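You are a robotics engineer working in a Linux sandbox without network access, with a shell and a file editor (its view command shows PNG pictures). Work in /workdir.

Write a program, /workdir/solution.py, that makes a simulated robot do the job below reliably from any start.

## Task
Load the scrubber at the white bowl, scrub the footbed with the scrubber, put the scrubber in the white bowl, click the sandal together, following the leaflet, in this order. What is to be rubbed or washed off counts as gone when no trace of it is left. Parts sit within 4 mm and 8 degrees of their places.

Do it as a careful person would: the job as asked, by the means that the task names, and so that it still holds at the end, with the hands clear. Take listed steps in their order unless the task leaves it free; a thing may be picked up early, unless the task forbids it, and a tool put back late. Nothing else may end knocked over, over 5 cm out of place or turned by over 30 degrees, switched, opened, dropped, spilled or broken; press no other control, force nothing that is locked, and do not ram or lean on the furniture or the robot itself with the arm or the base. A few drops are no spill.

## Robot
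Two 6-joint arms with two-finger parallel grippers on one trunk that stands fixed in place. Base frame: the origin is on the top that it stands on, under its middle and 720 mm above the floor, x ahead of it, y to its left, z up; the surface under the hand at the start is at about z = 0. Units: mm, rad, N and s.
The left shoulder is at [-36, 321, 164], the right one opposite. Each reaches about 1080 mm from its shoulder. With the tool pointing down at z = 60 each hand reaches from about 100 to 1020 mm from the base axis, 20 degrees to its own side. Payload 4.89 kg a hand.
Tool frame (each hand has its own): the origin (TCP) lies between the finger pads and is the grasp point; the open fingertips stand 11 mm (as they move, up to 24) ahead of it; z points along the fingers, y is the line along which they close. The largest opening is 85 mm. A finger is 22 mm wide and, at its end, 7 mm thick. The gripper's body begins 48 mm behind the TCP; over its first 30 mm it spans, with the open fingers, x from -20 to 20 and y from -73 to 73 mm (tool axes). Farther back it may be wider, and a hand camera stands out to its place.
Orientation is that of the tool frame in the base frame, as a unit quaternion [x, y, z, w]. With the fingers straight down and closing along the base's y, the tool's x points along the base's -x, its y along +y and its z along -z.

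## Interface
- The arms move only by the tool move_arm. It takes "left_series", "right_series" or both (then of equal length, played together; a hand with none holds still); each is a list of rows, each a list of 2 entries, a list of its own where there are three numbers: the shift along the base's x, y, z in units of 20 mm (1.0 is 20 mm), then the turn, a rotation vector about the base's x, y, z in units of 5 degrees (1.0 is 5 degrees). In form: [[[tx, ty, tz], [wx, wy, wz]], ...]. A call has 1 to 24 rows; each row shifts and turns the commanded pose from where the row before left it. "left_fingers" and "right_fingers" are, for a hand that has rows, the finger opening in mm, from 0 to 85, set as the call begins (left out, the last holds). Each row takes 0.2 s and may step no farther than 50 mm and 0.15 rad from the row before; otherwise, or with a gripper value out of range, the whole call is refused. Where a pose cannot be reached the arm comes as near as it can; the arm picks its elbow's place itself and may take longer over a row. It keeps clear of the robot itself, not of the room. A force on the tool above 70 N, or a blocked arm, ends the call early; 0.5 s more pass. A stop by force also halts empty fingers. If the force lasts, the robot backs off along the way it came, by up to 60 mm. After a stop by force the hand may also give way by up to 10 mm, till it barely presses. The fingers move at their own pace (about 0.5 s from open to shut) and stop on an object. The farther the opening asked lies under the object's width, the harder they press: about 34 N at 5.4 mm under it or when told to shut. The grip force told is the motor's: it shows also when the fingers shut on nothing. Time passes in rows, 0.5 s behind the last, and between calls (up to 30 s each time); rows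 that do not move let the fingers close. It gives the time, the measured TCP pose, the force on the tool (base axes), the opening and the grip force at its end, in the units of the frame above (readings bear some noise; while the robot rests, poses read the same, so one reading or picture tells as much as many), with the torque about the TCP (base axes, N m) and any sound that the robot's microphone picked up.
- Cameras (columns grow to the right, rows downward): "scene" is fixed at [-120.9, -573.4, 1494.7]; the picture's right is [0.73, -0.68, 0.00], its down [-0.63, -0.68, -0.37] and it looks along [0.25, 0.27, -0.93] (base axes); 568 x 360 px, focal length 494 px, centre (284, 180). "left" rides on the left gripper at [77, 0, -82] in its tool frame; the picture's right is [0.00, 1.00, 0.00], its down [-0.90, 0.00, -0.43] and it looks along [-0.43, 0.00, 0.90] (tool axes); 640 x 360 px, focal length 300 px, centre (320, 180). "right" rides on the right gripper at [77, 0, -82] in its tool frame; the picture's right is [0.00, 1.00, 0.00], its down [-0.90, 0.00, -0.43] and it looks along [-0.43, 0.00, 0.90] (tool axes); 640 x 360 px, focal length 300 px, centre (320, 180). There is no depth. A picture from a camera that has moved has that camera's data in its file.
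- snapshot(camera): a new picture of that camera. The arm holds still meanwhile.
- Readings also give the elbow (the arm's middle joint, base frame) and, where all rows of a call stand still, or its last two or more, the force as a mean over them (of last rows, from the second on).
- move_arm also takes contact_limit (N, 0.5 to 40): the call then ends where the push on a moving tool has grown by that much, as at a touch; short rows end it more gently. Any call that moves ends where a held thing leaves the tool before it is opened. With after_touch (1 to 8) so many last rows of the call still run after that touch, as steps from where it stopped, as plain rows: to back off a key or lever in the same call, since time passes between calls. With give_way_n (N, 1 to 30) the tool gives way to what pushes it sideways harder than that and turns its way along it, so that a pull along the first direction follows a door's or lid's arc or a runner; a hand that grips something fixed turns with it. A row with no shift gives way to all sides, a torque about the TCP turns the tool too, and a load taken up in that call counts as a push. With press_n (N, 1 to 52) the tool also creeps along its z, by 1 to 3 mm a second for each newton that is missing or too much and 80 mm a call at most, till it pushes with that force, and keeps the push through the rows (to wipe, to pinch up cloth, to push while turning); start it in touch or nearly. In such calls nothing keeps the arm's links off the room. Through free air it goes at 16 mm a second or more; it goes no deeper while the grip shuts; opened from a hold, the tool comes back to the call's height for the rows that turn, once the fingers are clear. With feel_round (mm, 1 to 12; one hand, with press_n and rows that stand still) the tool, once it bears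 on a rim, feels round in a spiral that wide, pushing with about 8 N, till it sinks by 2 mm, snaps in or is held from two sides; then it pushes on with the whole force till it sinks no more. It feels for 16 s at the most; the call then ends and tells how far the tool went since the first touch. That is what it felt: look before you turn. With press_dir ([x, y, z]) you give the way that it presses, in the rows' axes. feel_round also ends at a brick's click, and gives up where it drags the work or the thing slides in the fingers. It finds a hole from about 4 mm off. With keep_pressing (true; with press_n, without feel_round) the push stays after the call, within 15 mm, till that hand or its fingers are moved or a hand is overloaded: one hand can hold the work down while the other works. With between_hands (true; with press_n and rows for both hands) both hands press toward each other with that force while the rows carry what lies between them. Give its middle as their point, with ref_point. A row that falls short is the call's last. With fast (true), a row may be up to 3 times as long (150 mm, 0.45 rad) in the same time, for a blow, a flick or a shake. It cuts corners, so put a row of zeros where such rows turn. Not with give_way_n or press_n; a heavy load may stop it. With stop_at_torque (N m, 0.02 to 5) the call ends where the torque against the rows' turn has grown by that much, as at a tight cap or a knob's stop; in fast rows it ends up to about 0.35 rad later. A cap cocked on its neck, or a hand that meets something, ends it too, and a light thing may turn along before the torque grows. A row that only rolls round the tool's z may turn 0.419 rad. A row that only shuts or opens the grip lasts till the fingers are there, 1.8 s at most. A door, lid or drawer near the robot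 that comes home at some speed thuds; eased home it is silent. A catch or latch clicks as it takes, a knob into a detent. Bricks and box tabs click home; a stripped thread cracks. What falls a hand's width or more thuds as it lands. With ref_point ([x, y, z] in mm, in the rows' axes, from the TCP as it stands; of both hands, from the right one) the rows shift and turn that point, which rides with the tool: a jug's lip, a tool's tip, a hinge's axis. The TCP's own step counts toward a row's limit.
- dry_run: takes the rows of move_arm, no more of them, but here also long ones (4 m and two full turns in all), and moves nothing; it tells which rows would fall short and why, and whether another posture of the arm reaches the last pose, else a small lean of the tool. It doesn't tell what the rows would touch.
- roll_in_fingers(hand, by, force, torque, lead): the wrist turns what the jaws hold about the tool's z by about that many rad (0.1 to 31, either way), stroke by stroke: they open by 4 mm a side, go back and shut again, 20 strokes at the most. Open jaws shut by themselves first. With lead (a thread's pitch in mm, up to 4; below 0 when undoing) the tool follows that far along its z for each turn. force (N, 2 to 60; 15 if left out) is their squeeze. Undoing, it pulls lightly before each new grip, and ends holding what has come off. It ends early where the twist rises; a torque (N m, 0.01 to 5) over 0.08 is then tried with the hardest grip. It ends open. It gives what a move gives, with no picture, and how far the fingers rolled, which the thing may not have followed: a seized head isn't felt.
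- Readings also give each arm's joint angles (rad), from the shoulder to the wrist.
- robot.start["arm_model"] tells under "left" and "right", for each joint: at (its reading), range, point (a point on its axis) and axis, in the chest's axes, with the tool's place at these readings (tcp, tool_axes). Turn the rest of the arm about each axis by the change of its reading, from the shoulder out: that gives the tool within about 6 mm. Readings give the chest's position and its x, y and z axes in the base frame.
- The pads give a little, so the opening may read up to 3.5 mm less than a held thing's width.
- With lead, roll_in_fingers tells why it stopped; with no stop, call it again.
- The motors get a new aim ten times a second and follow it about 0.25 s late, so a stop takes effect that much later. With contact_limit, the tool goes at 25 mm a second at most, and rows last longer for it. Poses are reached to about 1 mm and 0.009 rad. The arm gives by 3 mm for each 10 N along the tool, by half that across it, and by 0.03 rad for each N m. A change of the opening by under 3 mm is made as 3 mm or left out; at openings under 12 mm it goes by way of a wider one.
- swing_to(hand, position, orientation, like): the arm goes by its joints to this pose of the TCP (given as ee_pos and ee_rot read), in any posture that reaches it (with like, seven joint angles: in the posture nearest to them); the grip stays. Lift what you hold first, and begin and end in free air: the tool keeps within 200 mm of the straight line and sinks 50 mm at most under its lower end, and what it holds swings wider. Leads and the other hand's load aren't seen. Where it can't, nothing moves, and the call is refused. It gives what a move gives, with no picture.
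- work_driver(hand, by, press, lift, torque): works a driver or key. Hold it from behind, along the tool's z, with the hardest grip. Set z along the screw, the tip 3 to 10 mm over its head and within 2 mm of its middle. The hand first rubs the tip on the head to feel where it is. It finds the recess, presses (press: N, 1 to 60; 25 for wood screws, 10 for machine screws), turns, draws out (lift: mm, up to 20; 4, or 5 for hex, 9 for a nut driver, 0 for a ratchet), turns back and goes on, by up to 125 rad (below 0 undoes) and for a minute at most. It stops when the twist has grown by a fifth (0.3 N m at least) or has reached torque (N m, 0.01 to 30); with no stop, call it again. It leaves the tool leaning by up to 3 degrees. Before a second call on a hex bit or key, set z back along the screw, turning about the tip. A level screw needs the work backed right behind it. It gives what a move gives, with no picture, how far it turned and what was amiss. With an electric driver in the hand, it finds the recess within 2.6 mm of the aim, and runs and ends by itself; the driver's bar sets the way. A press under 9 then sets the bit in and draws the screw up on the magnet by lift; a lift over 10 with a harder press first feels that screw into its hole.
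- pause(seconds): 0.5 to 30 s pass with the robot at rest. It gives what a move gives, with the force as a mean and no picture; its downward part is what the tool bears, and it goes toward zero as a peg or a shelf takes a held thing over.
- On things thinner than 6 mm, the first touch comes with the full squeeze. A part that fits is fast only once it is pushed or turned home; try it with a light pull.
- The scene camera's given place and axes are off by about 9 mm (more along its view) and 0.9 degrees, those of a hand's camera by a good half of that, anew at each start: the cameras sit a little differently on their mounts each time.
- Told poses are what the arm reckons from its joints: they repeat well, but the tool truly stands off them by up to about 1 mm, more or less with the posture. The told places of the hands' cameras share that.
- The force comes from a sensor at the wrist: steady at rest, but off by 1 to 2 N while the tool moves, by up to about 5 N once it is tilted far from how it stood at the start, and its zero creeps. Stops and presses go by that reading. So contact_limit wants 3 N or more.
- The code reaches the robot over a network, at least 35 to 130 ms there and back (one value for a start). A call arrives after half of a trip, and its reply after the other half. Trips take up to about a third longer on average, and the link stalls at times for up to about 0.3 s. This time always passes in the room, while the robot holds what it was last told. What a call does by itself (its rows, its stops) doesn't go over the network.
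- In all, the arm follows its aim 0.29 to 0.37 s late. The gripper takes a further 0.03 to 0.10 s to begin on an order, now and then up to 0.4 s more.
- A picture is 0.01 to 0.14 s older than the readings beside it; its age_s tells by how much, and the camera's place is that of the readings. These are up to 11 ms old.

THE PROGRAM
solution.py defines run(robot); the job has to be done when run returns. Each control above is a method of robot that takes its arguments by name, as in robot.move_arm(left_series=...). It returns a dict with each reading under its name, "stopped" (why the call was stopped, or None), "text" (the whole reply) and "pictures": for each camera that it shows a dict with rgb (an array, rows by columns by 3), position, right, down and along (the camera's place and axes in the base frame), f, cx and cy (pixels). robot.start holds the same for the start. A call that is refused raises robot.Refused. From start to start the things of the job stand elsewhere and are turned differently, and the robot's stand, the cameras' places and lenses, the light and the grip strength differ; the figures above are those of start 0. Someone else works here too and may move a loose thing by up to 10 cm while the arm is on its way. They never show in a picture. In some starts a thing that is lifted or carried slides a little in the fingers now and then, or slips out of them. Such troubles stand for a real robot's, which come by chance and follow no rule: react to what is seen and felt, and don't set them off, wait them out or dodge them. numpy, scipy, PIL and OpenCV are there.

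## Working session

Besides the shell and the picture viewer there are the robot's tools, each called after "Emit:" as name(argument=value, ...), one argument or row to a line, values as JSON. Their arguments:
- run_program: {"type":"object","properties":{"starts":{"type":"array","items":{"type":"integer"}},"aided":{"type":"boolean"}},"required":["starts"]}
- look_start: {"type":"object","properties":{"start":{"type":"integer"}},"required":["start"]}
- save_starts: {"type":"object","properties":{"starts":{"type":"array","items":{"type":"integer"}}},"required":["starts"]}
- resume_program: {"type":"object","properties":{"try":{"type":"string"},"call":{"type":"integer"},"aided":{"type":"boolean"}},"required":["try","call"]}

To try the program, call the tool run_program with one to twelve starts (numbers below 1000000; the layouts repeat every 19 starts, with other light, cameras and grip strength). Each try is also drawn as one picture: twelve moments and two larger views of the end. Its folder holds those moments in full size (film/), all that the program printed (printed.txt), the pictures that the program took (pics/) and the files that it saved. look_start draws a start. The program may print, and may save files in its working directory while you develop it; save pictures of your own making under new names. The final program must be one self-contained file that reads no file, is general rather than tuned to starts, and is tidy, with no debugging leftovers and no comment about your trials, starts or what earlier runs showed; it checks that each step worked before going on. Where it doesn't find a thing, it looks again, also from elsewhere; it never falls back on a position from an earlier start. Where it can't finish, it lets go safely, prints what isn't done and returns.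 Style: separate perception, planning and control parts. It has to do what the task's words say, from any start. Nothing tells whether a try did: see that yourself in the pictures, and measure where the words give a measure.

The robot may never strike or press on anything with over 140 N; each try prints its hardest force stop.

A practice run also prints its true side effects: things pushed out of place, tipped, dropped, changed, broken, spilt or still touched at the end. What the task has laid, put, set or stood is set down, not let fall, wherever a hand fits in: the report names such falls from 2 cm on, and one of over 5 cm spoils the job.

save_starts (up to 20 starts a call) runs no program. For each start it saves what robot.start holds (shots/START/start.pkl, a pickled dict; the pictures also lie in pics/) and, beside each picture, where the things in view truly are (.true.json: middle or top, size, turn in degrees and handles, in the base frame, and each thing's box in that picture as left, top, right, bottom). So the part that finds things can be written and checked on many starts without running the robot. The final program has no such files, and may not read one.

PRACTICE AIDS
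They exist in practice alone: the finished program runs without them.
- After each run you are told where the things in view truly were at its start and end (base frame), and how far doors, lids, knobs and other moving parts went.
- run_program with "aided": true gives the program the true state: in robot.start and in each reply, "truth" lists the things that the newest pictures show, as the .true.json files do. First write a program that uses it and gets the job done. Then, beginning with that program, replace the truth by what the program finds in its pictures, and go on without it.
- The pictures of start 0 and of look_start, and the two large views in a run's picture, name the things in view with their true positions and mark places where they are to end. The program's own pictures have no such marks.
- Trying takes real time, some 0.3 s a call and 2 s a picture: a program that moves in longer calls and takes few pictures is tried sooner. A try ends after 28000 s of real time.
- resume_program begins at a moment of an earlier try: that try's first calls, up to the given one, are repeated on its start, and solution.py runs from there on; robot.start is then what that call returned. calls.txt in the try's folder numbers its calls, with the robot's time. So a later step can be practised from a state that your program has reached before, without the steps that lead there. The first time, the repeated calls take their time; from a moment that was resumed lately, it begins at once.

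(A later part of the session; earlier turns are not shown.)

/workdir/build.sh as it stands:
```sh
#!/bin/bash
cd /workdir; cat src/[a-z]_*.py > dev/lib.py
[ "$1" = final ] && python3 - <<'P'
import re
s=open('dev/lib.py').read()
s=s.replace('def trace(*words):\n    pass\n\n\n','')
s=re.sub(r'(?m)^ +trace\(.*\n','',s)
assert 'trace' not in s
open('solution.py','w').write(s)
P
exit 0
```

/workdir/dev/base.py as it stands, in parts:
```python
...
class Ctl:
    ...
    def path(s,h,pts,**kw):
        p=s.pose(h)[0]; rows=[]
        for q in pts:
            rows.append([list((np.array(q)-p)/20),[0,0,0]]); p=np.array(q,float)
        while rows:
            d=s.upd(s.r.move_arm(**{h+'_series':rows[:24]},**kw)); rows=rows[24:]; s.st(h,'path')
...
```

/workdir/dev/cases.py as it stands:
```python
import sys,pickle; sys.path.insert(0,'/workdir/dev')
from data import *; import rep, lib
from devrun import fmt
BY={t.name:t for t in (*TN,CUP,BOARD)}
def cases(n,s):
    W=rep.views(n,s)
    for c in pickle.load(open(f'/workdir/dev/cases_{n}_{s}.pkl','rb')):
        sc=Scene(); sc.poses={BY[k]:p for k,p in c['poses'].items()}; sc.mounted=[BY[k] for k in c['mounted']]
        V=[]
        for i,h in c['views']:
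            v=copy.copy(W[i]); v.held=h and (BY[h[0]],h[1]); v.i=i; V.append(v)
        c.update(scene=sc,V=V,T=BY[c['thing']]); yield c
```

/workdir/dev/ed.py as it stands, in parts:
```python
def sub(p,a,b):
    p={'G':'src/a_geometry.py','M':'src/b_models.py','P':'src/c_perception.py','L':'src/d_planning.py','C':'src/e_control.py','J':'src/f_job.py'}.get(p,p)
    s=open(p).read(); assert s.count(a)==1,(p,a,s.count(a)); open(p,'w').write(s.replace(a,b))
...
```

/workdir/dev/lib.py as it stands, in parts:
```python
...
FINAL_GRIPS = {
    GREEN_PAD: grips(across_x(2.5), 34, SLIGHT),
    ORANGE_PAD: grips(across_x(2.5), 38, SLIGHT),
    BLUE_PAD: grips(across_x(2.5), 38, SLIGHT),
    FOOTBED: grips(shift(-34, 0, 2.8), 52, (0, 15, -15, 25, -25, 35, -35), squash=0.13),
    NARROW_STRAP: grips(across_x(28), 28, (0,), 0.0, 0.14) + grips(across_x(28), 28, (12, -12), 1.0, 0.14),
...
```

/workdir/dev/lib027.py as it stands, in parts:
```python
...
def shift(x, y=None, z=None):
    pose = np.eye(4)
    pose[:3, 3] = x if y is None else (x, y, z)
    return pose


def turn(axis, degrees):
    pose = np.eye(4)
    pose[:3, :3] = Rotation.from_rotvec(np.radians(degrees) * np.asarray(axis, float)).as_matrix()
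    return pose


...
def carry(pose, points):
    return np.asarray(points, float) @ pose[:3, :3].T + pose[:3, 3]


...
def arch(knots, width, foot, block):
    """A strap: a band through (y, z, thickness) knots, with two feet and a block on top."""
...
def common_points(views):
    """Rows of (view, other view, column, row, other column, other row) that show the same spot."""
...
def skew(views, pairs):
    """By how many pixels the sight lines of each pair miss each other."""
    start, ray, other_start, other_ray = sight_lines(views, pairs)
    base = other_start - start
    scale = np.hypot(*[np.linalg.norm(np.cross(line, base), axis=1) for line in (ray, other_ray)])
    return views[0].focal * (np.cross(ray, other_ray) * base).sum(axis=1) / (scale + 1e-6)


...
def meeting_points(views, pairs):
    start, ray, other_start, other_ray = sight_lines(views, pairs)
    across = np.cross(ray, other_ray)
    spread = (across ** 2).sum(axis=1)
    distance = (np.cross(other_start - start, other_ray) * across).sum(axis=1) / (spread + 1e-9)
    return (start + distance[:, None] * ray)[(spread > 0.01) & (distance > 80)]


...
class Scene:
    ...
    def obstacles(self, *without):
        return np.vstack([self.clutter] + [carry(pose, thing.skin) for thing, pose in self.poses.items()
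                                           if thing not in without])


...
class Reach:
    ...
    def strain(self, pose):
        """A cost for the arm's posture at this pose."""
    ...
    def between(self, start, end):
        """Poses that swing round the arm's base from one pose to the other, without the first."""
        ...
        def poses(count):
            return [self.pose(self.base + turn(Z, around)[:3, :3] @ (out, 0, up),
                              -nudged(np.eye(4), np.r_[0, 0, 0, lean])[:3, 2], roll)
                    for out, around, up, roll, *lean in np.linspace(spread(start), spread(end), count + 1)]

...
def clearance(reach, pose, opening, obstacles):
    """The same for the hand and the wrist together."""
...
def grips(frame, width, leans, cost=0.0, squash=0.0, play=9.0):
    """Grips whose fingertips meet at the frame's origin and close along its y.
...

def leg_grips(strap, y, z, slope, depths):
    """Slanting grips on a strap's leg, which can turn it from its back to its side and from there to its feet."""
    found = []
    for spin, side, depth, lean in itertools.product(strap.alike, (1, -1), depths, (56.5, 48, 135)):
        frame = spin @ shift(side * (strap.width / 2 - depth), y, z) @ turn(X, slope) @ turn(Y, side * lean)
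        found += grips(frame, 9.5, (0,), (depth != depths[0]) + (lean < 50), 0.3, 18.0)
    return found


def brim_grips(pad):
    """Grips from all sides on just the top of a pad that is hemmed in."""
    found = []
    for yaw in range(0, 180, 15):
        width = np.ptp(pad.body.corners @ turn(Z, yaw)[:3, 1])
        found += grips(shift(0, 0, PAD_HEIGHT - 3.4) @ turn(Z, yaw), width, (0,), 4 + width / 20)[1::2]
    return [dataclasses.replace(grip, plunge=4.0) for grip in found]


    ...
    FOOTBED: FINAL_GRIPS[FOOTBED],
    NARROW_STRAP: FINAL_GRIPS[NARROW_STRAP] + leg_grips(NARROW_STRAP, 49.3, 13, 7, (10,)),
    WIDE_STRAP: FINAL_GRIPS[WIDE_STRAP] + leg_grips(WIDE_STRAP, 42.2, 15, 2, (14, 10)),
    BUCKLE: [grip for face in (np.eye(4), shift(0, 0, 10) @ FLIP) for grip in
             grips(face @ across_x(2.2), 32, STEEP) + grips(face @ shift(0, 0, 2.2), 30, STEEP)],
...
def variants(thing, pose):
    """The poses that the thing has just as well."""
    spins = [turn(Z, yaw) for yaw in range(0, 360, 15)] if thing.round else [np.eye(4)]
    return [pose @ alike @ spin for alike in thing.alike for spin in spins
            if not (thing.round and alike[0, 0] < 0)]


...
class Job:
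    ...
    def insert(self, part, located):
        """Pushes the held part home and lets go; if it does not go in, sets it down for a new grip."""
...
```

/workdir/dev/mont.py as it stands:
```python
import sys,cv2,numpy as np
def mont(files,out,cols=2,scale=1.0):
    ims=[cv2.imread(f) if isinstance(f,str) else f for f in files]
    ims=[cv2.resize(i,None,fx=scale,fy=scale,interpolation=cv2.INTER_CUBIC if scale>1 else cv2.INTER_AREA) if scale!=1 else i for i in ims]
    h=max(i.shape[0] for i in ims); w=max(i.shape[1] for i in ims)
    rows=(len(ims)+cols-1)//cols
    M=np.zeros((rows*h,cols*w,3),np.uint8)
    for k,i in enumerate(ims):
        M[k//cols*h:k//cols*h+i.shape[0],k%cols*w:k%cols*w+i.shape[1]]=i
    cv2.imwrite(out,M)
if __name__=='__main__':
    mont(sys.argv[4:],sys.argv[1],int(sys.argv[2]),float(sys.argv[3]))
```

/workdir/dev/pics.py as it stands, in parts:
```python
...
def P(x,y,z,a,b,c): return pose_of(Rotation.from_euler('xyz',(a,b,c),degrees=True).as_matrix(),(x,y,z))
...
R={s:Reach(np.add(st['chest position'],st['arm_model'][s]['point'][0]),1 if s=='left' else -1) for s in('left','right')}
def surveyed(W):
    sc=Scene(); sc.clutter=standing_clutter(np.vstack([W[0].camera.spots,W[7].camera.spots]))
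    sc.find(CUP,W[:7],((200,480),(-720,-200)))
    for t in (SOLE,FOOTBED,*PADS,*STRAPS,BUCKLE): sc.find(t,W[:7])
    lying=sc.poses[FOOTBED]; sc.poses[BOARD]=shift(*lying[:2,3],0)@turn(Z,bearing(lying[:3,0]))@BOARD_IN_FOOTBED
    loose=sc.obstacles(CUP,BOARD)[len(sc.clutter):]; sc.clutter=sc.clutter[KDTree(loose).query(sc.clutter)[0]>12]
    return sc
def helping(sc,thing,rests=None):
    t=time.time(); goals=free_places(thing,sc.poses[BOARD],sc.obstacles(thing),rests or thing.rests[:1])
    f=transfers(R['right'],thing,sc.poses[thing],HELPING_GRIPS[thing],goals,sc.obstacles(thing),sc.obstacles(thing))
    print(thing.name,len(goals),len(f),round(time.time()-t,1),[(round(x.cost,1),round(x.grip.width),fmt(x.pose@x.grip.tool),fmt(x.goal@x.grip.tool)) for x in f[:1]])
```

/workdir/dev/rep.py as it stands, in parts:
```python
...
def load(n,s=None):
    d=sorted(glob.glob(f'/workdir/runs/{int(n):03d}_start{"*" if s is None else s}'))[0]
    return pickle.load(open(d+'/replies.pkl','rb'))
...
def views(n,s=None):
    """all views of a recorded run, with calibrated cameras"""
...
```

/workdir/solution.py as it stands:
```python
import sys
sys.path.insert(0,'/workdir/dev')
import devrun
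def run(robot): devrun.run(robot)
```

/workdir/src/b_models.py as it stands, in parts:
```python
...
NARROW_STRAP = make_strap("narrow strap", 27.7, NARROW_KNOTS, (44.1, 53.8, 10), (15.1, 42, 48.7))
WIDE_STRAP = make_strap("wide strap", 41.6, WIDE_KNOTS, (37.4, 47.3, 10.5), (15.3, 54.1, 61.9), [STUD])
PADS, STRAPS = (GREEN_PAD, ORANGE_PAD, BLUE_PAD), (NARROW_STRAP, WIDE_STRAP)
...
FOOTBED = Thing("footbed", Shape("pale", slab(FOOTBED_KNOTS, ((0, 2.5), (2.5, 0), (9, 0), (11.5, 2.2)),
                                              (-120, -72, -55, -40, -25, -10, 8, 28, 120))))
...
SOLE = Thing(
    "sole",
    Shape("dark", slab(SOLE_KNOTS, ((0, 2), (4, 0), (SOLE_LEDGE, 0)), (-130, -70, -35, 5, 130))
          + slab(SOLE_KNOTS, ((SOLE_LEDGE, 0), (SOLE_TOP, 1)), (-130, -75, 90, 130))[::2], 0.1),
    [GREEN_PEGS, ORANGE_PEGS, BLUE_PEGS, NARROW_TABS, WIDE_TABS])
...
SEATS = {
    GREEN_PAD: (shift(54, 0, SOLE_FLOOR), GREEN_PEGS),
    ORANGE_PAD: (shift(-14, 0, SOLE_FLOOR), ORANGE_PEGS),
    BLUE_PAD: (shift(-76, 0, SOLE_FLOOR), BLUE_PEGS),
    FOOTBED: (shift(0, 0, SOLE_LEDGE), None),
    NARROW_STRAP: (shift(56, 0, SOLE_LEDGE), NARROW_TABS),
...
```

```bash
cd /workdir; sed -n 85,120p runs/027_start208/log.txt; cat > /tmp/t.py <<'E'
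import sys; sys.path.insert(0,'/workdir/dev')
import rep, numpy as np
st,log=rep.load(27,208)
for k,(name,kw,d) in enumerate(log):
    if 236<=k+1<=326 and name=='snapshot':
        T={t['name']:t for t in d.get('truth',[])}
        for n,t in T.items():
            if 'footbed' in n or 'sole' in n: print(k+1,kw,n,{a:b for a,b in t.items() if a not in('box','name','size')})
E
python3 /tmp/t.py; python3 dev/rep.py 27:208 245 280
```

```text
233/44  follow blue pad True [sup 0.64 n79 (308.3 -105.0 11.1 | 0.0 -0.0 -16.0)] moved 0.8 0.5
233/44  seated blue pad 0.5 0.0
233/44  PRINT Done: put the blue pad in
233/44  seated footbed 255.5 103.6
244/46  follow sole True [sup 0.77 n680 (234.9 -83.8 0.1 | -0.0 -0.0 163.7)] moved 1.0 0.1
247/47  follow footbed True [sup 0.93 n255 (240.6 -340.3 16.4 | -0.0 -0.0 -92.9)] moved 1.4 0.1
250/47  grip footbed (242.4 -306.3 39.5 | -180.0 0.0 87.1) 0.3 48.5 15.3 [0.1, 0.7, 1.1]
253/48  in hand footbed [sup 0.54 n174 (-33.8 -0.0 18.7 | 180.0 0.1 -179.9) sq0.16]
257/49  follow sole True [sup 0.51 n224 (234.9 -83.8 0.1 | -0.0 -0.0 163.7)] moved 0.0 0.0
259/49     ~ ['stopped in row 5 (left hand): the force on the tool changed by as much as was asked; the commanded pose now li']
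259/49  felt [-1.2, 0.0, 9.1] [0.6, 0.4, 0.1] False
261/49  pressed [-0.8, 0.2, 9.0] [0.8, 1.2, 1.9] False
265/50  in hand footbed [sup 0.36 n180 (-33.8 -0.0 18.9 | 180.0 0.1 -179.9) sq0.20]
268/51  in hand footbed [sup 0.35 n179 (-33.8 -0.0 19.7 | 180.0 0.1 -179.9) sq0.20]
268/51  follow sole True [sup 0.74 n351 (234.1 -83.5 0.1 | -0.0 -0.0 163.6)] moved 0.9 0.1
271/52  follow sole True [sup 0.44 n223 (234.1 -83.5 0.1 | -0.0 -0.0 163.6)] moved 0.0 0.0
273/52     ~ ['stopped in row 5 (left hand): the force on the tool changed by as much as was asked; the commanded pose now li']
273/52  felt [-0.4, 0.6, 9.4] [0.5, 0.4, 0.3] False
274/52  pressed [-0.4, 0.6, 9.4] [-0.2, 1.1, 2.3] False
276/52     ~ ['stopped in row 5 (left hand): the force on the tool changed by as much as was asked; the commanded pose now li']
278/52  PRINT Setback: the footbed did not go home
295/56  find footbed True [sup 0.97 n733 (230.5 -81.6 27.0 | 0.2 -2.0 163.7)] 
295/56  seated footbed 6.2 2.0
303/58  follow sole True [sup 0.64 n753 (234.7 -84.0 0.1 | -0.0 -0.0 163.5)] moved 0.8 0.1
306/59  follow footbed True [sup 1.00 n218 (231.0 -82.5 27.2 | -0.4 -2.2 163.7)] moved 1.0 0.6
309/59  grip footbed (264.4 -92.4 49.1 | 179.6 -2.2 163.7) 0.3 48.5 15.2 [0.7, 0.1, 0.1]
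312/60  in hand footbed [sup 0.73 n170 (33.9 0.0 24.5 | 179.9 0.0 0.0) sq0.12]
316/61  follow sole True [sup 0.75 n150 (234.7 -84.0 0.1 | -0.0 -0.0 163.5)] moved 0.0 0.0
319/61     ~ ['stopped in row 6 (left hand): the force on the tool changed by as much as was asked; the commanded pose now li']
319/61  felt [-0.1, 0.2, 0.1] [0.5, 0.4, -1.5] False
321/61  pressed [-0.2, 0.2, -0.1] [0.2, 0.5, -0.2] False
325/62  follow sole True [sup 0.91 n361 (234.7 -84.0 0.2 | -0.0 -0.0 163.5)] moved 0.1 0.0
325/62  follow footbed True [sup 0.97 n213 (234.3 -83.6 22.6 | -0.0 -0.0 163.4)] moved 1.1 0.1
325/62  seated footbed 0.7 0.1
325/62  PRINT Done: put the footbed in
335/64  follow sole True [sup 0.72 n1413 (234.8 -83.3 0.2 | -0.0 -0.0 163.4)] moved 0.7 0.1
241 {'camera': 'left'} footbed {'centre': [241.0, -340.0, 22.0], 'yaw': -93.0, 'tilt': 0, 'foot_top_z': [16.0, 27.0]}
241 {'camera': 'left'} black sandal sole {'centre': [235.0, -85.0, 15.0], 'yaw': 164.0, 'tilt': 0, 'foot_top_z': [0.0, 30.0]}
244 {'camera': 'left'} footbed {'centre': [241.0, -340.0, 22.0], 'yaw': -93.0, 'tilt': 0, 'foot_top_z': [16.0, 27.0]}
244 {'camera': 'left'} black sandal sole {'centre': [235.0, -85.0, 15.0], 'yaw': 164.0, 'tilt': 0, 'foot_top_z': [0.0, 30.0]}
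247 {'camera': 'left'} footbed {'centre': [241.0, -340.0, 22.0], 'yaw': -93.0, 'tilt': 0, 'foot_top_z': [16.0, 27.0]}
247 {'camera': 'left'} black sandal sole {'centre': [235.0, -85.0, 15.0], 'yaw': 164.0, 'tilt': 0, 'foot_top_z': [0.0, 30.0]}
253 {'camera': 'left'} footbed {'centre': [241.0, -342.0, 64.0], 'yaw': -93.0, 'tilt': 2, 'foot_top_z': [54.0, 74.0]}
253 {'camera': 'left'} black sandal sole {'centre': [235.0, -85.0, 15.0], 'yaw': 164.0, 'tilt': 0, 'foot_top_z': [0.0, 30.0]}
257 {'camera': 'left'} footbed {'centre': [233.0, -83.0, 44.0], 'yaw': 164.0, 'tilt': 5, 'foot_top_z': [29.0, 58.0]}
257 {'camera': 'left'} black sandal sole {'centre': [235.0, -85.0, 15.0], 'yaw': 164.0, 'tilt': 0, 'foot_top_z': [0.0, 30.0]}
265 {'camera': 'left'} footbed {'centre': [216.0, -136.0, 87.0], 'yaw': 164.0, 'tilt': 2, 'foot_top_z': [77.0, 96.0]}
265 {'camera': 'left'} black sandal sole {'centre': [235.0, -84.0, 15.0], 'yaw': 164.0, 'tilt': 0, 'foot_top_z': [0.0, 30.0]}
268 {'camera': 'left'} footbed {'centre': [248.0, -31.0, 87.0], 'yaw': 164.0, 'tilt': 2, 'foot_top_z': [78.0, 96.0]}
268 {'camera': 'left'} black sandal sole {'centre': [235.0, -84.0, 15.0], 'yaw': 164.0, 'tilt': 0, 'foot_top_z': [0.0, 30.0]}
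271 {'camera': 'left'} footbed {'centre': [231.0, -83.0, 46.0], 'yaw': 164.0, 'tilt': 2, 'foot_top_z': [36.0, 56.0]}
271 {'camera': 'left'} black sandal sole {'centre': [235.0, -84.0, 15.0], 'yaw': 164.0, 'tilt': 0, 'foot_top_z': [0.0, 30.0]}
283 {'camera': 'left'} footbed {'centre': [231.0, -83.0, 32.0], 'yaw': 164.0, 'tilt': 2, 'foot_top_z': [22.0, 42.0]}
283 {'camera': 'left'} black sandal sole {'centre': [235.0, -84.0, 15.0], 'yaw': 164.0, 'tilt': 0, 'foot_top_z': [0.0, 30.0]}
287 {'camera': 'left'} footbed {'centre': [231.0, -83.0, 32.0], 'yaw': 164.0, 'tilt': 2, 'foot_top_z': [22.0, 42.0]}
287 {'camera': 'left'} black sandal sole {'centre': [235.0, -84.0, 15.0], 'yaw': 164.0, 'tilt': 0, 'foot_top_z': [0.0, 30.0]}
291 {'camera': 'left'} footbed {'centre': [231.0, -83.0, 32.0], 'yaw': 164.0, 'tilt': 2, 'foot_top_z': [22.0, 42.0]}
291 {'camera': 'left'} black sandal sole {'centre': [235.0, -84.0, 15.0], 'yaw': 164.0, 'tilt': 0, 'foot_top_z': [0.0, 30.0]}
295 {'camera': 'left'} footbed {'centre': [231.0, -83.0, 32.0], 'yaw': 164.0, 'tilt': 2, 'foot_top_z': [22.0, 42.0]}
295 {'camera': 'left'} black sandal sole {'centre': [235.0, -84.0, 15.0], 'yaw': 164.0, 'tilt': 0, 'foot_top_z': [0.0, 30.0]}
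300 {'camera': 'left'} footbed {'centre': [231.0, -83.0, 32.0], 'yaw': 164.0, 'tilt': 2, 'foot_top_z': [22.0, 42.0]}
300 {'camera': 'left'} black sandal sole {'centre': [235.0, -84.0, 15.0], 'yaw': 164.0, 'tilt': 0, 'foot_top_z': [0.0, 30.0]}
303 {'camera': 'left'} footbed {'centre': [231.0, -83.0, 32.0], 'yaw': 164.0, 'tilt': 2, 'foot_top_z': [22.0, 42.0]}
303 {'camera': 'left'} black sandal sole {'centre': [235.0, -84.0, 15.0], 'yaw': 164.0, 'tilt': 0, 'foot_top_z': [0.0, 30.0]}
306 {'camera': 'left'} footbed {'centre': [231.0, -83.0, 32.0], 'yaw': 164.0, 'tilt': 2, 'foot_top_z': [22.0, 42.0]}
306 {'camera': 'left'} black sandal sole {'centre': [235.0, -84.0, 15.0], 'yaw': 164.0, 'tilt': 0, 'foot_top_z': [0.0, 30.0]}
312 {'camera': 'left'} footbed {'centre': [231.0, -83.0, 76.0], 'yaw': 164.0, 'tilt': 2, 'foot_top_z': [66.0, 86.0]}
312 {'camera': 'left'} black sandal sole {'centre': [235.0, -84.0, 15.0], 'yaw': 164.0, 'tilt': 0, 'foot_top_z': [0.0, 30.0]}
316 {'camera': 'left'} footbed {'centre': [235.0, -84.0, 52.0], 'yaw': 164.0, 'tilt': 0, 'foot_top_z': [46.0, 57.0]}
316 {'camera': 'left'} black sandal sole {'centre': [235.0, -84.0, 15.0], 'yaw': 164.0, 'tilt': 0, 'foot_top_z': [0.0, 30.0]}
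325 {'camera': 'left'} footbed {'centre': [234.0, -84.0, 28.0], 'yaw': 164.0, 'tilt': 0, 'foot_top_z': [22.0, 33.0]}
325 {'camera': 'left'} black sandal sole {'centre': [235.0, -84.0, 15.0], 'yaw': 164.0, 'tilt': 0, 'foot_top_z': [0.0, 30.0]}
245 move_arm 14 {'left_fingers': 68.0} [243.9, -306.0, 108.6] F [0.7, 0.3, -0.6] w 67.9 0.1 None
246 move_arm 1 {} [243.9, -305.8, 109.5] F [0.1, 0.1, -0.8] w 67.9 0.1 None
247 snapshot
248 move_arm 1 {} [243.3, -306.7, 84.3] F [0.1, 0.1, -0.6] w 67.9 0.1 None
249 move_arm 9 {'contact_limit': 4.0} [243.3, -306.9, 39.4] F [0.1, -0.3, -1.2] w 67.9 0.0 None
250 move_arm 4 {'left_fingers': 44.5} [243.0, -307.1, 40.5] F [0.1, 0.7, 1.1] w 48.5 15.3 None
251 move_arm 5 {} [243.0, -306.6, 84.5] F [-0.1, 0.4, -2.1] w 48.5 14.6 None
252 move_arm 1 {} [243.1, -306.8, 84.1] F [0.0, 0.8, -1.9] w 48.5 14.5 None
253 snapshot
254 dry_run every row is in reach
255 move_arm 16 {} [268.0, -93.7, 65.3] F [1.5, 0.8, -0.1] w 48.0 14.3 None
256 move_arm 1 {} [268.0, -93.7, 65.4] F [1.9, 0.9, -0.4] w 48.5 14.0 None
257 snapshot
258 move_arm 1 {} [268.2, -94.1, 60.5] F [2.0, -0.8, -0.3] w 48.0 14.3 None
259 move_arm 6 {'contact_limit': 4.0} [268.8, -94.3, 49.8] F [0.6, 0.4, 0.1] w 48.5 14.4 stopped in row 5 (left hand): the force on the tool changed by as much as was asked; the commanded pose now lies on the row's line, as far along as the tool got
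260 move_arm 6 {'press_n': 4, 'press_dir': [0, 0, -1]} [268.4, -94.3, 49.7] F [3.6, 0.9, 3.8] w 48.5 14.2 None
261 move_arm 1 {} [268.4, -94.4, 49.8] F [0.8, 1.2, 1.9] w 48.5 14.3 None
262 move_arm 3 {} [267.7, -93.3, 63.6] F [0.8, -0.6, -1.7] w 48.0 14.3 None
263 move_arm 3 {} [251.7, -146.7, 105.5] F [0.4, 0.4, -2.1] w 48.0 14.0 None
264 move_arm 1 {} [251.8, -146.4, 105.3] F [0.5, 0.6, -2.0] w 48.0 13.9 None
265 snapshot
266 move_arm 3 {} [283.3, -40.9, 105.6] F [0.0, -0.6, -1.7] w 48.0 14.2 None
267 move_arm 1 {} [283.2, -41.1, 105.5] F [-0.1, -0.5, -1.5] w 48.0 14.0 None
268 snapshot
269 move_arm 3 {} [267.2, -93.4, 64.9] F [-0.3, 0.5, -1.2] w 48.0 14.2 None
270 move_arm 1 {} [267.2, -93.3, 64.7] F [-0.2, 0.3, -0.8] w 48.0 14.0 None
271 snapshot
272 move_arm 1 {} [267.2, -94.3, 60.2] F [0.3, 0.0, -1.4] w 48.0 13.8 None
273 move_arm 6 {'contact_limit': 4.0} [267.5, -94.2, 50.1] F [0.5, 0.4, 0.3] w 48.5 14.0 stopped in row 5 (left hand): the force on the tool changed by as much as was asked; the commanded pose now lies on the row's line, as far along as the tool got
274 move_arm 6 {'press_n': 4, 'press_dir': [0, 0, -1]} [267.5, -94.2, 50.1] F [-0.2, 1.1, 2.3] w 48.5 14.3 None
275 move_arm 3 {} [266.8, -93.2, 63.0] F [0.1, 0.4, -2.1] w 48.0 14.0 None
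276 move_arm 11 {'contact_limit': 3.0} [266.7, -93.2, 50.1] F [-0.4, 0.1, 0.0] w 48.5 14.4 stopped in row 5 (left hand): the force on the tool changed by as much as was asked; the commanded pose now lies on the row's line, as far along as the tool got
277 move_arm 4 {'left_fingers': 61.0} [266.7, -93.2, 50.1] F [-0.4, 0.7, -0.9] w 61.2 0.0 None
278 move_arm 5 {} [266.8, -93.0, 110.0] F [-0.5, -0.1, -1.4] w 61.7 0.1 None
279 move_arm 4 {} [266.6, -93.0, 160.1] F [-0.2, 0.3, -0.8] w 61.2 0.2 None
280 dry_run every row is in reach
```

```bash
cd /workdir; cat > /tmp/t.py <<'E'
import sys; sys.path.insert(0,'/workdir/dev')
from pics import *
W=rep.views(27,126)
print([ (i,v.hand,v.call) for i,v in enumerate(W)][48:54])
import cv2
ims=[W[i].rgb[...,::-1] for i in (49,50,51,52)]
cv2.imwrite('/workdir/v/a.png',np.vstack([np.hstack(ims[:2]),np.hstack(ims[2:])]))
for t in W[52].truth.values(): print(t['name'],t.get('centre'),t.get('yaw'),t.get('tilt'))
E
python3 /tmp/t.py; cat dev/data.py | head -40
```

```text
[(48, 'right', 214), (49, 'right', 223), (50, 'right', 227), (51, 'right', 231), (52, 'right', 235), (53, 'right', 239)]
scrubber [245.0, 77.0, 43.0] -83.0 0
white bowl [288.0, 230.0, 30.0] -149.0 0
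footbed [236.0, -85.0, 28.0] 157.0 0
bowl None -149.0 None
black sandal sole [236.0, -84.0, 15.0] 157.0 0
blue heel pad [306.0, -115.0, 16.0] 175.0 0
orange arch pad [249.0, -90.0, 16.0] 156.0 0
green ball pad [187.0, -63.0, 16.0] 157.0 0
wide strap [409.0, -267.0, 42.0] -93.0 0
narrow strap [333.0, -155.0, 14.0] 163.0 90
silver buckle [365.0, -405.0, 13.0] -93.0 0
white wipe [475.0, -141.0, 30.0] None None
yellow tape roll [480.0, -98.0, 15.0] -50.0 0
pale blue toothbrush [415.0, 41.0, 7.0] 95.0 0
yellow hand brush [520.0, 12.0, 12.0] -73.0 0
sandal board [349.0, -384.0, 11.0] -93.0 0
import pickle,sys,glob,time,os
sys.path.insert(0,'/workdir/dev')
from lib import *
from mont import mont
def load(s,recal=False):
    V=pickle.load(open(sorted(glob.glob(f'/workdir/runs/01[1-4]_start{s}/views.pkl'))[-1],'rb'))
    cams={h:Camera() for h in('left','right')}; W=[]
    for v in V:
        if v['tag']=='gripper': continue
        w=View(cams[v['hand']],v['pic'],v['opening']); w.tag=v['tag']; w.hand=v['hand']; W.append(w)
    f=f'/workdir/dev/cal_{s}.pkl'
    if recal or not os.path.exists(f):
        pts={h:calibrate(cams[h],[w for w in W if w.hand==h and w.tag=='survey']) for h in cams}
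        pickle.dump({h:(cams[h].correction,cams[h].grey,pts[h]) for h in cams},open(f,'wb'))
    C=pickle.load(open(f,'rb'))
    for h in cams: cams[h].correction,cams[h].grey,cams[h].pts=C[h]
    return W,V[-1]['truth'],cams
def draw(view,shapes,pose,clear=None,s=3,pad=12,reach=3,size=None):
    clear=view.clear() if clear is None else clear
    px=view.project(carry(pose,shapes[0].corners)); lo=np.maximum(px.min(0)-pad,0).astype(int); hi=np.minimum(px.max(0)+pad,[640,360]).astype(int)
    if (hi-lo).min()<5: return np.zeros((10,10,3),np.uint8)
    if size: s=min(size[0]/(hi-lo)[0],size[1]/(hi-lo)[1])
    im=cv2.resize((255*(view.rgb[lo[1]:hi[1],lo[0]:hi[0],::-1]/255)**.7).astype(np.uint8),None,fx=s,fy=s,interpolation=cv2.INTER_CUBIC)
    for sh in shapes:
        P,p,n=outline(view,sh,pose,clear)
        if not len(p): continue
        o,w=find_edges(view,sh.look,p,n,reach)
        for a,b,c,d in zip(p,n,o,w):
            q=lambda z:tuple(int(k) for k in ((z-lo+.5)*s-.5).round())
            if d>.3: cv2.line(im,q(a),q(a+b*c),(0,255,0),1)
            cv2.circle(im,q(a),1,(0,0,255) if d>.3 else (255,0,255),-1)
    return im
TN={GREEN_PAD:'green ball pad',ORANGE_PAD:'orange arch pad',BLUE_PAD:'blue heel pad',NARROW_STRAP:'narrow strap',WIDE_STRAP:'wide strap',BUCKLE:'silver buckle',FOOTBED:'footbed',SOLE:'black sandal sole',SCRUBBER:'scrubber',BOWL:'white bowl'}
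```

View /workdir/v/a.png

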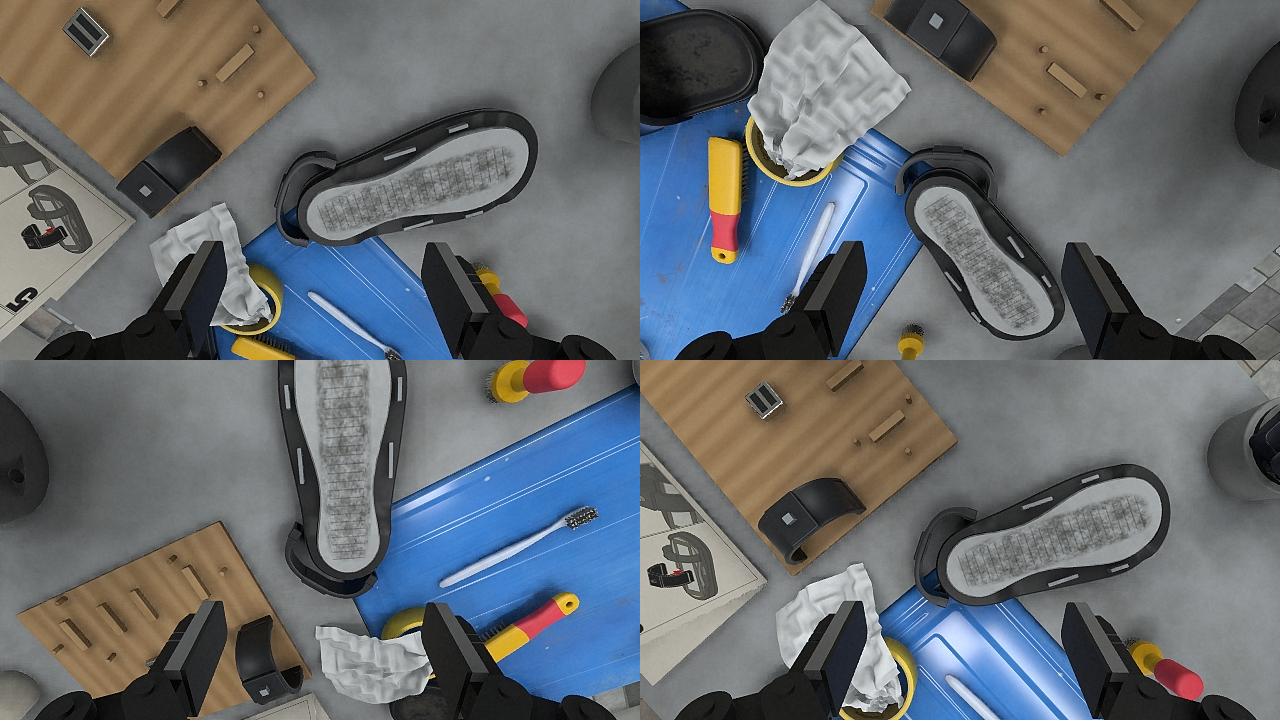

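```bash
cd /workdir; cat dev/ed.py; python3 - <<'E'
import sys; sys.path.insert(0,'dev')
from ed import *
sub('L','''def leg_grips(strap, y, z, slope, depths):
    """Slanting grips on a strap's leg, which can turn it from its back to its side and from there to its feet."""
    found = []
    for spin, side, depth, lean in itertools.product(strap.alike, (1, -1), depths, (56.5, 48, 135)):
        frame = spin @ shift(side * (strap.width / 2 - depth), y, z) @ turn(X, slope) @ turn(Y, side * lean)
        found += grips(frame, 9.5, (0,), (depth != depths[0]) + (lean < 50), 0.3, 18.0)
    return found
''','''def band_grips(strap, y, z, slope, depths, leans, width):
    """Grips over the edge of a strap's band, at a place and slope of its arch."""
    found = []
    for spin, side, depth, lean in itertools.product(strap.alike[:2 if y else 1], (1, -1), depths, leans):
        frame = spin @ shift(side * (strap.width / 2 - depth), y, z) @ turn(X, slope) @ turn(Y, side * lean)
        found += grips(frame, width, (0,), (depth != depths[0]) + (lean < 50), 0.3, 18.0 if y else 8.0)
    return found


def leg_grips(strap, y, z, slope, depths):
    """Slanting grips on a strap's leg, which can turn it from its back to its side and from there to its feet."""
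    return band_grips(strap, y, z, slope, depths, (56.5, 48, 135), 9.5)


def crown_grips(strap):
    """Grips from above on the crown of a strap that lies on its side, hemmed in."""
    return band_grips(strap, 0, strap.top - 3.6, 90, (12, 7), (90,), 7.5)
''')
sub('L','''    NARROW_STRAP: FINAL_GRIPS[NARROW_STRAP] + leg_grips(NARROW_STRAP, 49.3, 13, 7, (10,)),
    WIDE_STRAP: FINAL_GRIPS[WIDE_STRAP] + leg_grips(WIDE_STRAP, 42.2, 15, 2, (14, 10)),
''','''    NARROW_STRAP: FINAL_GRIPS[NARROW_STRAP] + leg_grips(NARROW_STRAP, 49.3, 13, 7, (10,)) + crown_grips(NARROW_STRAP),
    WIDE_STRAP: FINAL_GRIPS[WIDE_STRAP] + leg_grips(WIDE_STRAP, 42.2, 15, 2, (14, 10)) + crown_grips(WIDE_STRAP),
''')
E
./build.sh; cat > /tmp/t.py <<'E'
import sys; sys.path.insert(0,'/workdir/dev')
from pics import *
W=rep.views(27,126)
for h in('right','left'):
    V=[w for w in W if w.hand==h][:7]; import copy
    c=copy.deepcopy(V[0].camera); V[0].camera.spots=meeting_points(V,(lambda p:p[np.abs(skew(V,p))<0.5])(common_points(V)))
sc=surveyed(W)
for t in (*PADS,FOOTBED): sc.poses[t]=sc.poses[SOLE]@SEATS[t][0]; sc.mounted.append(t)
sc.poses[NARROW_STRAP]=P(320.9,-133.9,15.1,143.8,87.1,83.4)
print(fmt(sc.poses[SOLE]))
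helping(sc,NARROW_STRAP)
helping(sc,NARROW_STRAP,[r for r in NARROW_STRAP.rests if abs(r[2,2])<.5])
for g in crown_grips(NARROW_STRAP):
    for v in variants(NARROW_STRAP,sc.poses[NARROW_STRAP]):
        tool=v@g.tool
        if tool[2,2]<-.6: print(fmt(tool),g.opening,round(R['right'].strain(tool),1),round(clearance(R['right'],tool,g.opening,sc.obstacles(NARROW_STRAP)),1),round(clearance(R['right'],tool,g.opening,carry(sc.poses[NARROW_STRAP],NARROW_STRAP.skin)),1))
pickle.dump({t.name:p for t,p in sc.poses.items()},open('/tmp/sc126.pkl','wb'))
E
python3 /tmp/t.py
```

```text
def sub(p,a,b):
    p={'G':'src/a_geometry.py','M':'src/b_models.py','P':'src/c_perception.py','L':'src/d_planning.py','C':'src/e_control.py','J':'src/f_job.py'}.get(p,p)
    s=open(p).read(); assert s.count(a)==1,(p,a,s.count(a)); open(p,'w').write(s.replace(a,b))
def between(p,a,b,new):
    """replaces from the start of a up to (not including) b"""
    p={'G':'src/a_geometry.py','M':'src/b_models.py','P':'src/c_perception.py','L':'src/d_planning.py','C':'src/e_control.py','J':'src/f_job.py'}.get(p,p)
    s=open(p).read(); assert s.count(a)==1,(p,a,s.count(a)); i=s.index(a); j=s.index(b,i+1) if b else len(s); open(p,'w').write(s[:i]+new+s[j:])
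(236.2 -85.3 0.4 | 0.0 -0.0 156.5)
narrow strap 267 0 1.5 []
narrow strap 239 0 1.2 []
(343.0 -174.4 39.1 | -177.7 -1.7 29.6) 23.5 inf -3.6 7.7
(343.0 -174.4 39.1 | -177.7 -1.7 29.6) 15.5 inf -2.5 4.1
(343.0 -174.4 39.1 | 177.7 1.7 -150.4) 23.5 0.1 -3.6 7.7
(343.0 -174.4 39.1 | 177.7 1.7 -150.4) 15.5 0.1 -2.5 4.1
(343.0 -174.6 44.1 | -177.7 -1.7 29.6) 23.5 inf -2.8 7.7
(343.0 -174.6 44.1 | -177.7 -1.7 29.6) 15.5 inf -2.0 4.1
(343.0 -174.6 44.1 | 177.7 1.7 -150.4) 23.5 0.1 -2.8 7.7
(343.0 -174.6 44.1 | 177.7 1.7 -150.4) 15.5 0.1 -2.0 4.1
(343.0 -174.4 39.1 | -177.7 -1.7 29.6) 23.5 inf -3.6 7.7
(343.0 -174.4 39.1 | -177.7 -1.7 29.6) 15.5 inf -2.5 4.1
(343.0 -174.4 39.1 | 177.7 1.7 -150.4) 23.5 0.1 -3.6 7.7
(343.0 -174.4 39.1 | 177.7 1.7 -150.4) 15.5 0.1 -2.5 4.1
(343.0 -174.6 44.1 | -177.7 -1.7 29.6) 23.5 inf -2.8 7.7
(343.0 -174.6 44.1 | -177.7 -1.7 29.6) 15.5 inf -2.0 4.1
(343.0 -174.6 44.1 | 177.7 1.7 -150.4) 23.5 0.1 -2.8 7.7
(343.0 -174.6 44.1 | 177.7 1.7 -150.4) 15.5 0.1 -2.0 4.1
```

```bash
cd /workdir; python3 - <<'E'
import sys; sys.path.insert(0,'dev')
from ed import *
between('L','def band_grips','def brim_grips','''def leg_grips(strap, y, z, slope, depths):
    """Slanting grips on a strap's leg, which can turn it from its back to its side and from there to its feet."""
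    found = []
    for spin, side, depth, lean in itertools.product(strap.alike, (1, -1), depths, (56.5, 48, 135)):
        frame = spin @ shift(side * (strap.width / 2 - depth), y, z) @ turn(X, slope) @ turn(Y, side * lean)
        found += grips(frame, 9.5, (0,), (depth != depths[0]) + (lean < 50), 0.3, 18.0)
    return found


''')
sub('L',' + crown_grips(NARROW_STRAP)',''); sub('L',' + crown_grips(WIDE_STRAP)','')
E
./build.sh final; diff dev/lib.py dev/lib027.py && echo same; awk 'length>118' solution.py; python3 -c "import solution"; python3 -m pyflakes solution.py 2>&1 | head; cp solution.py dev/sol028.py
```

```text
same
python3.13: No module named pyflakes
```

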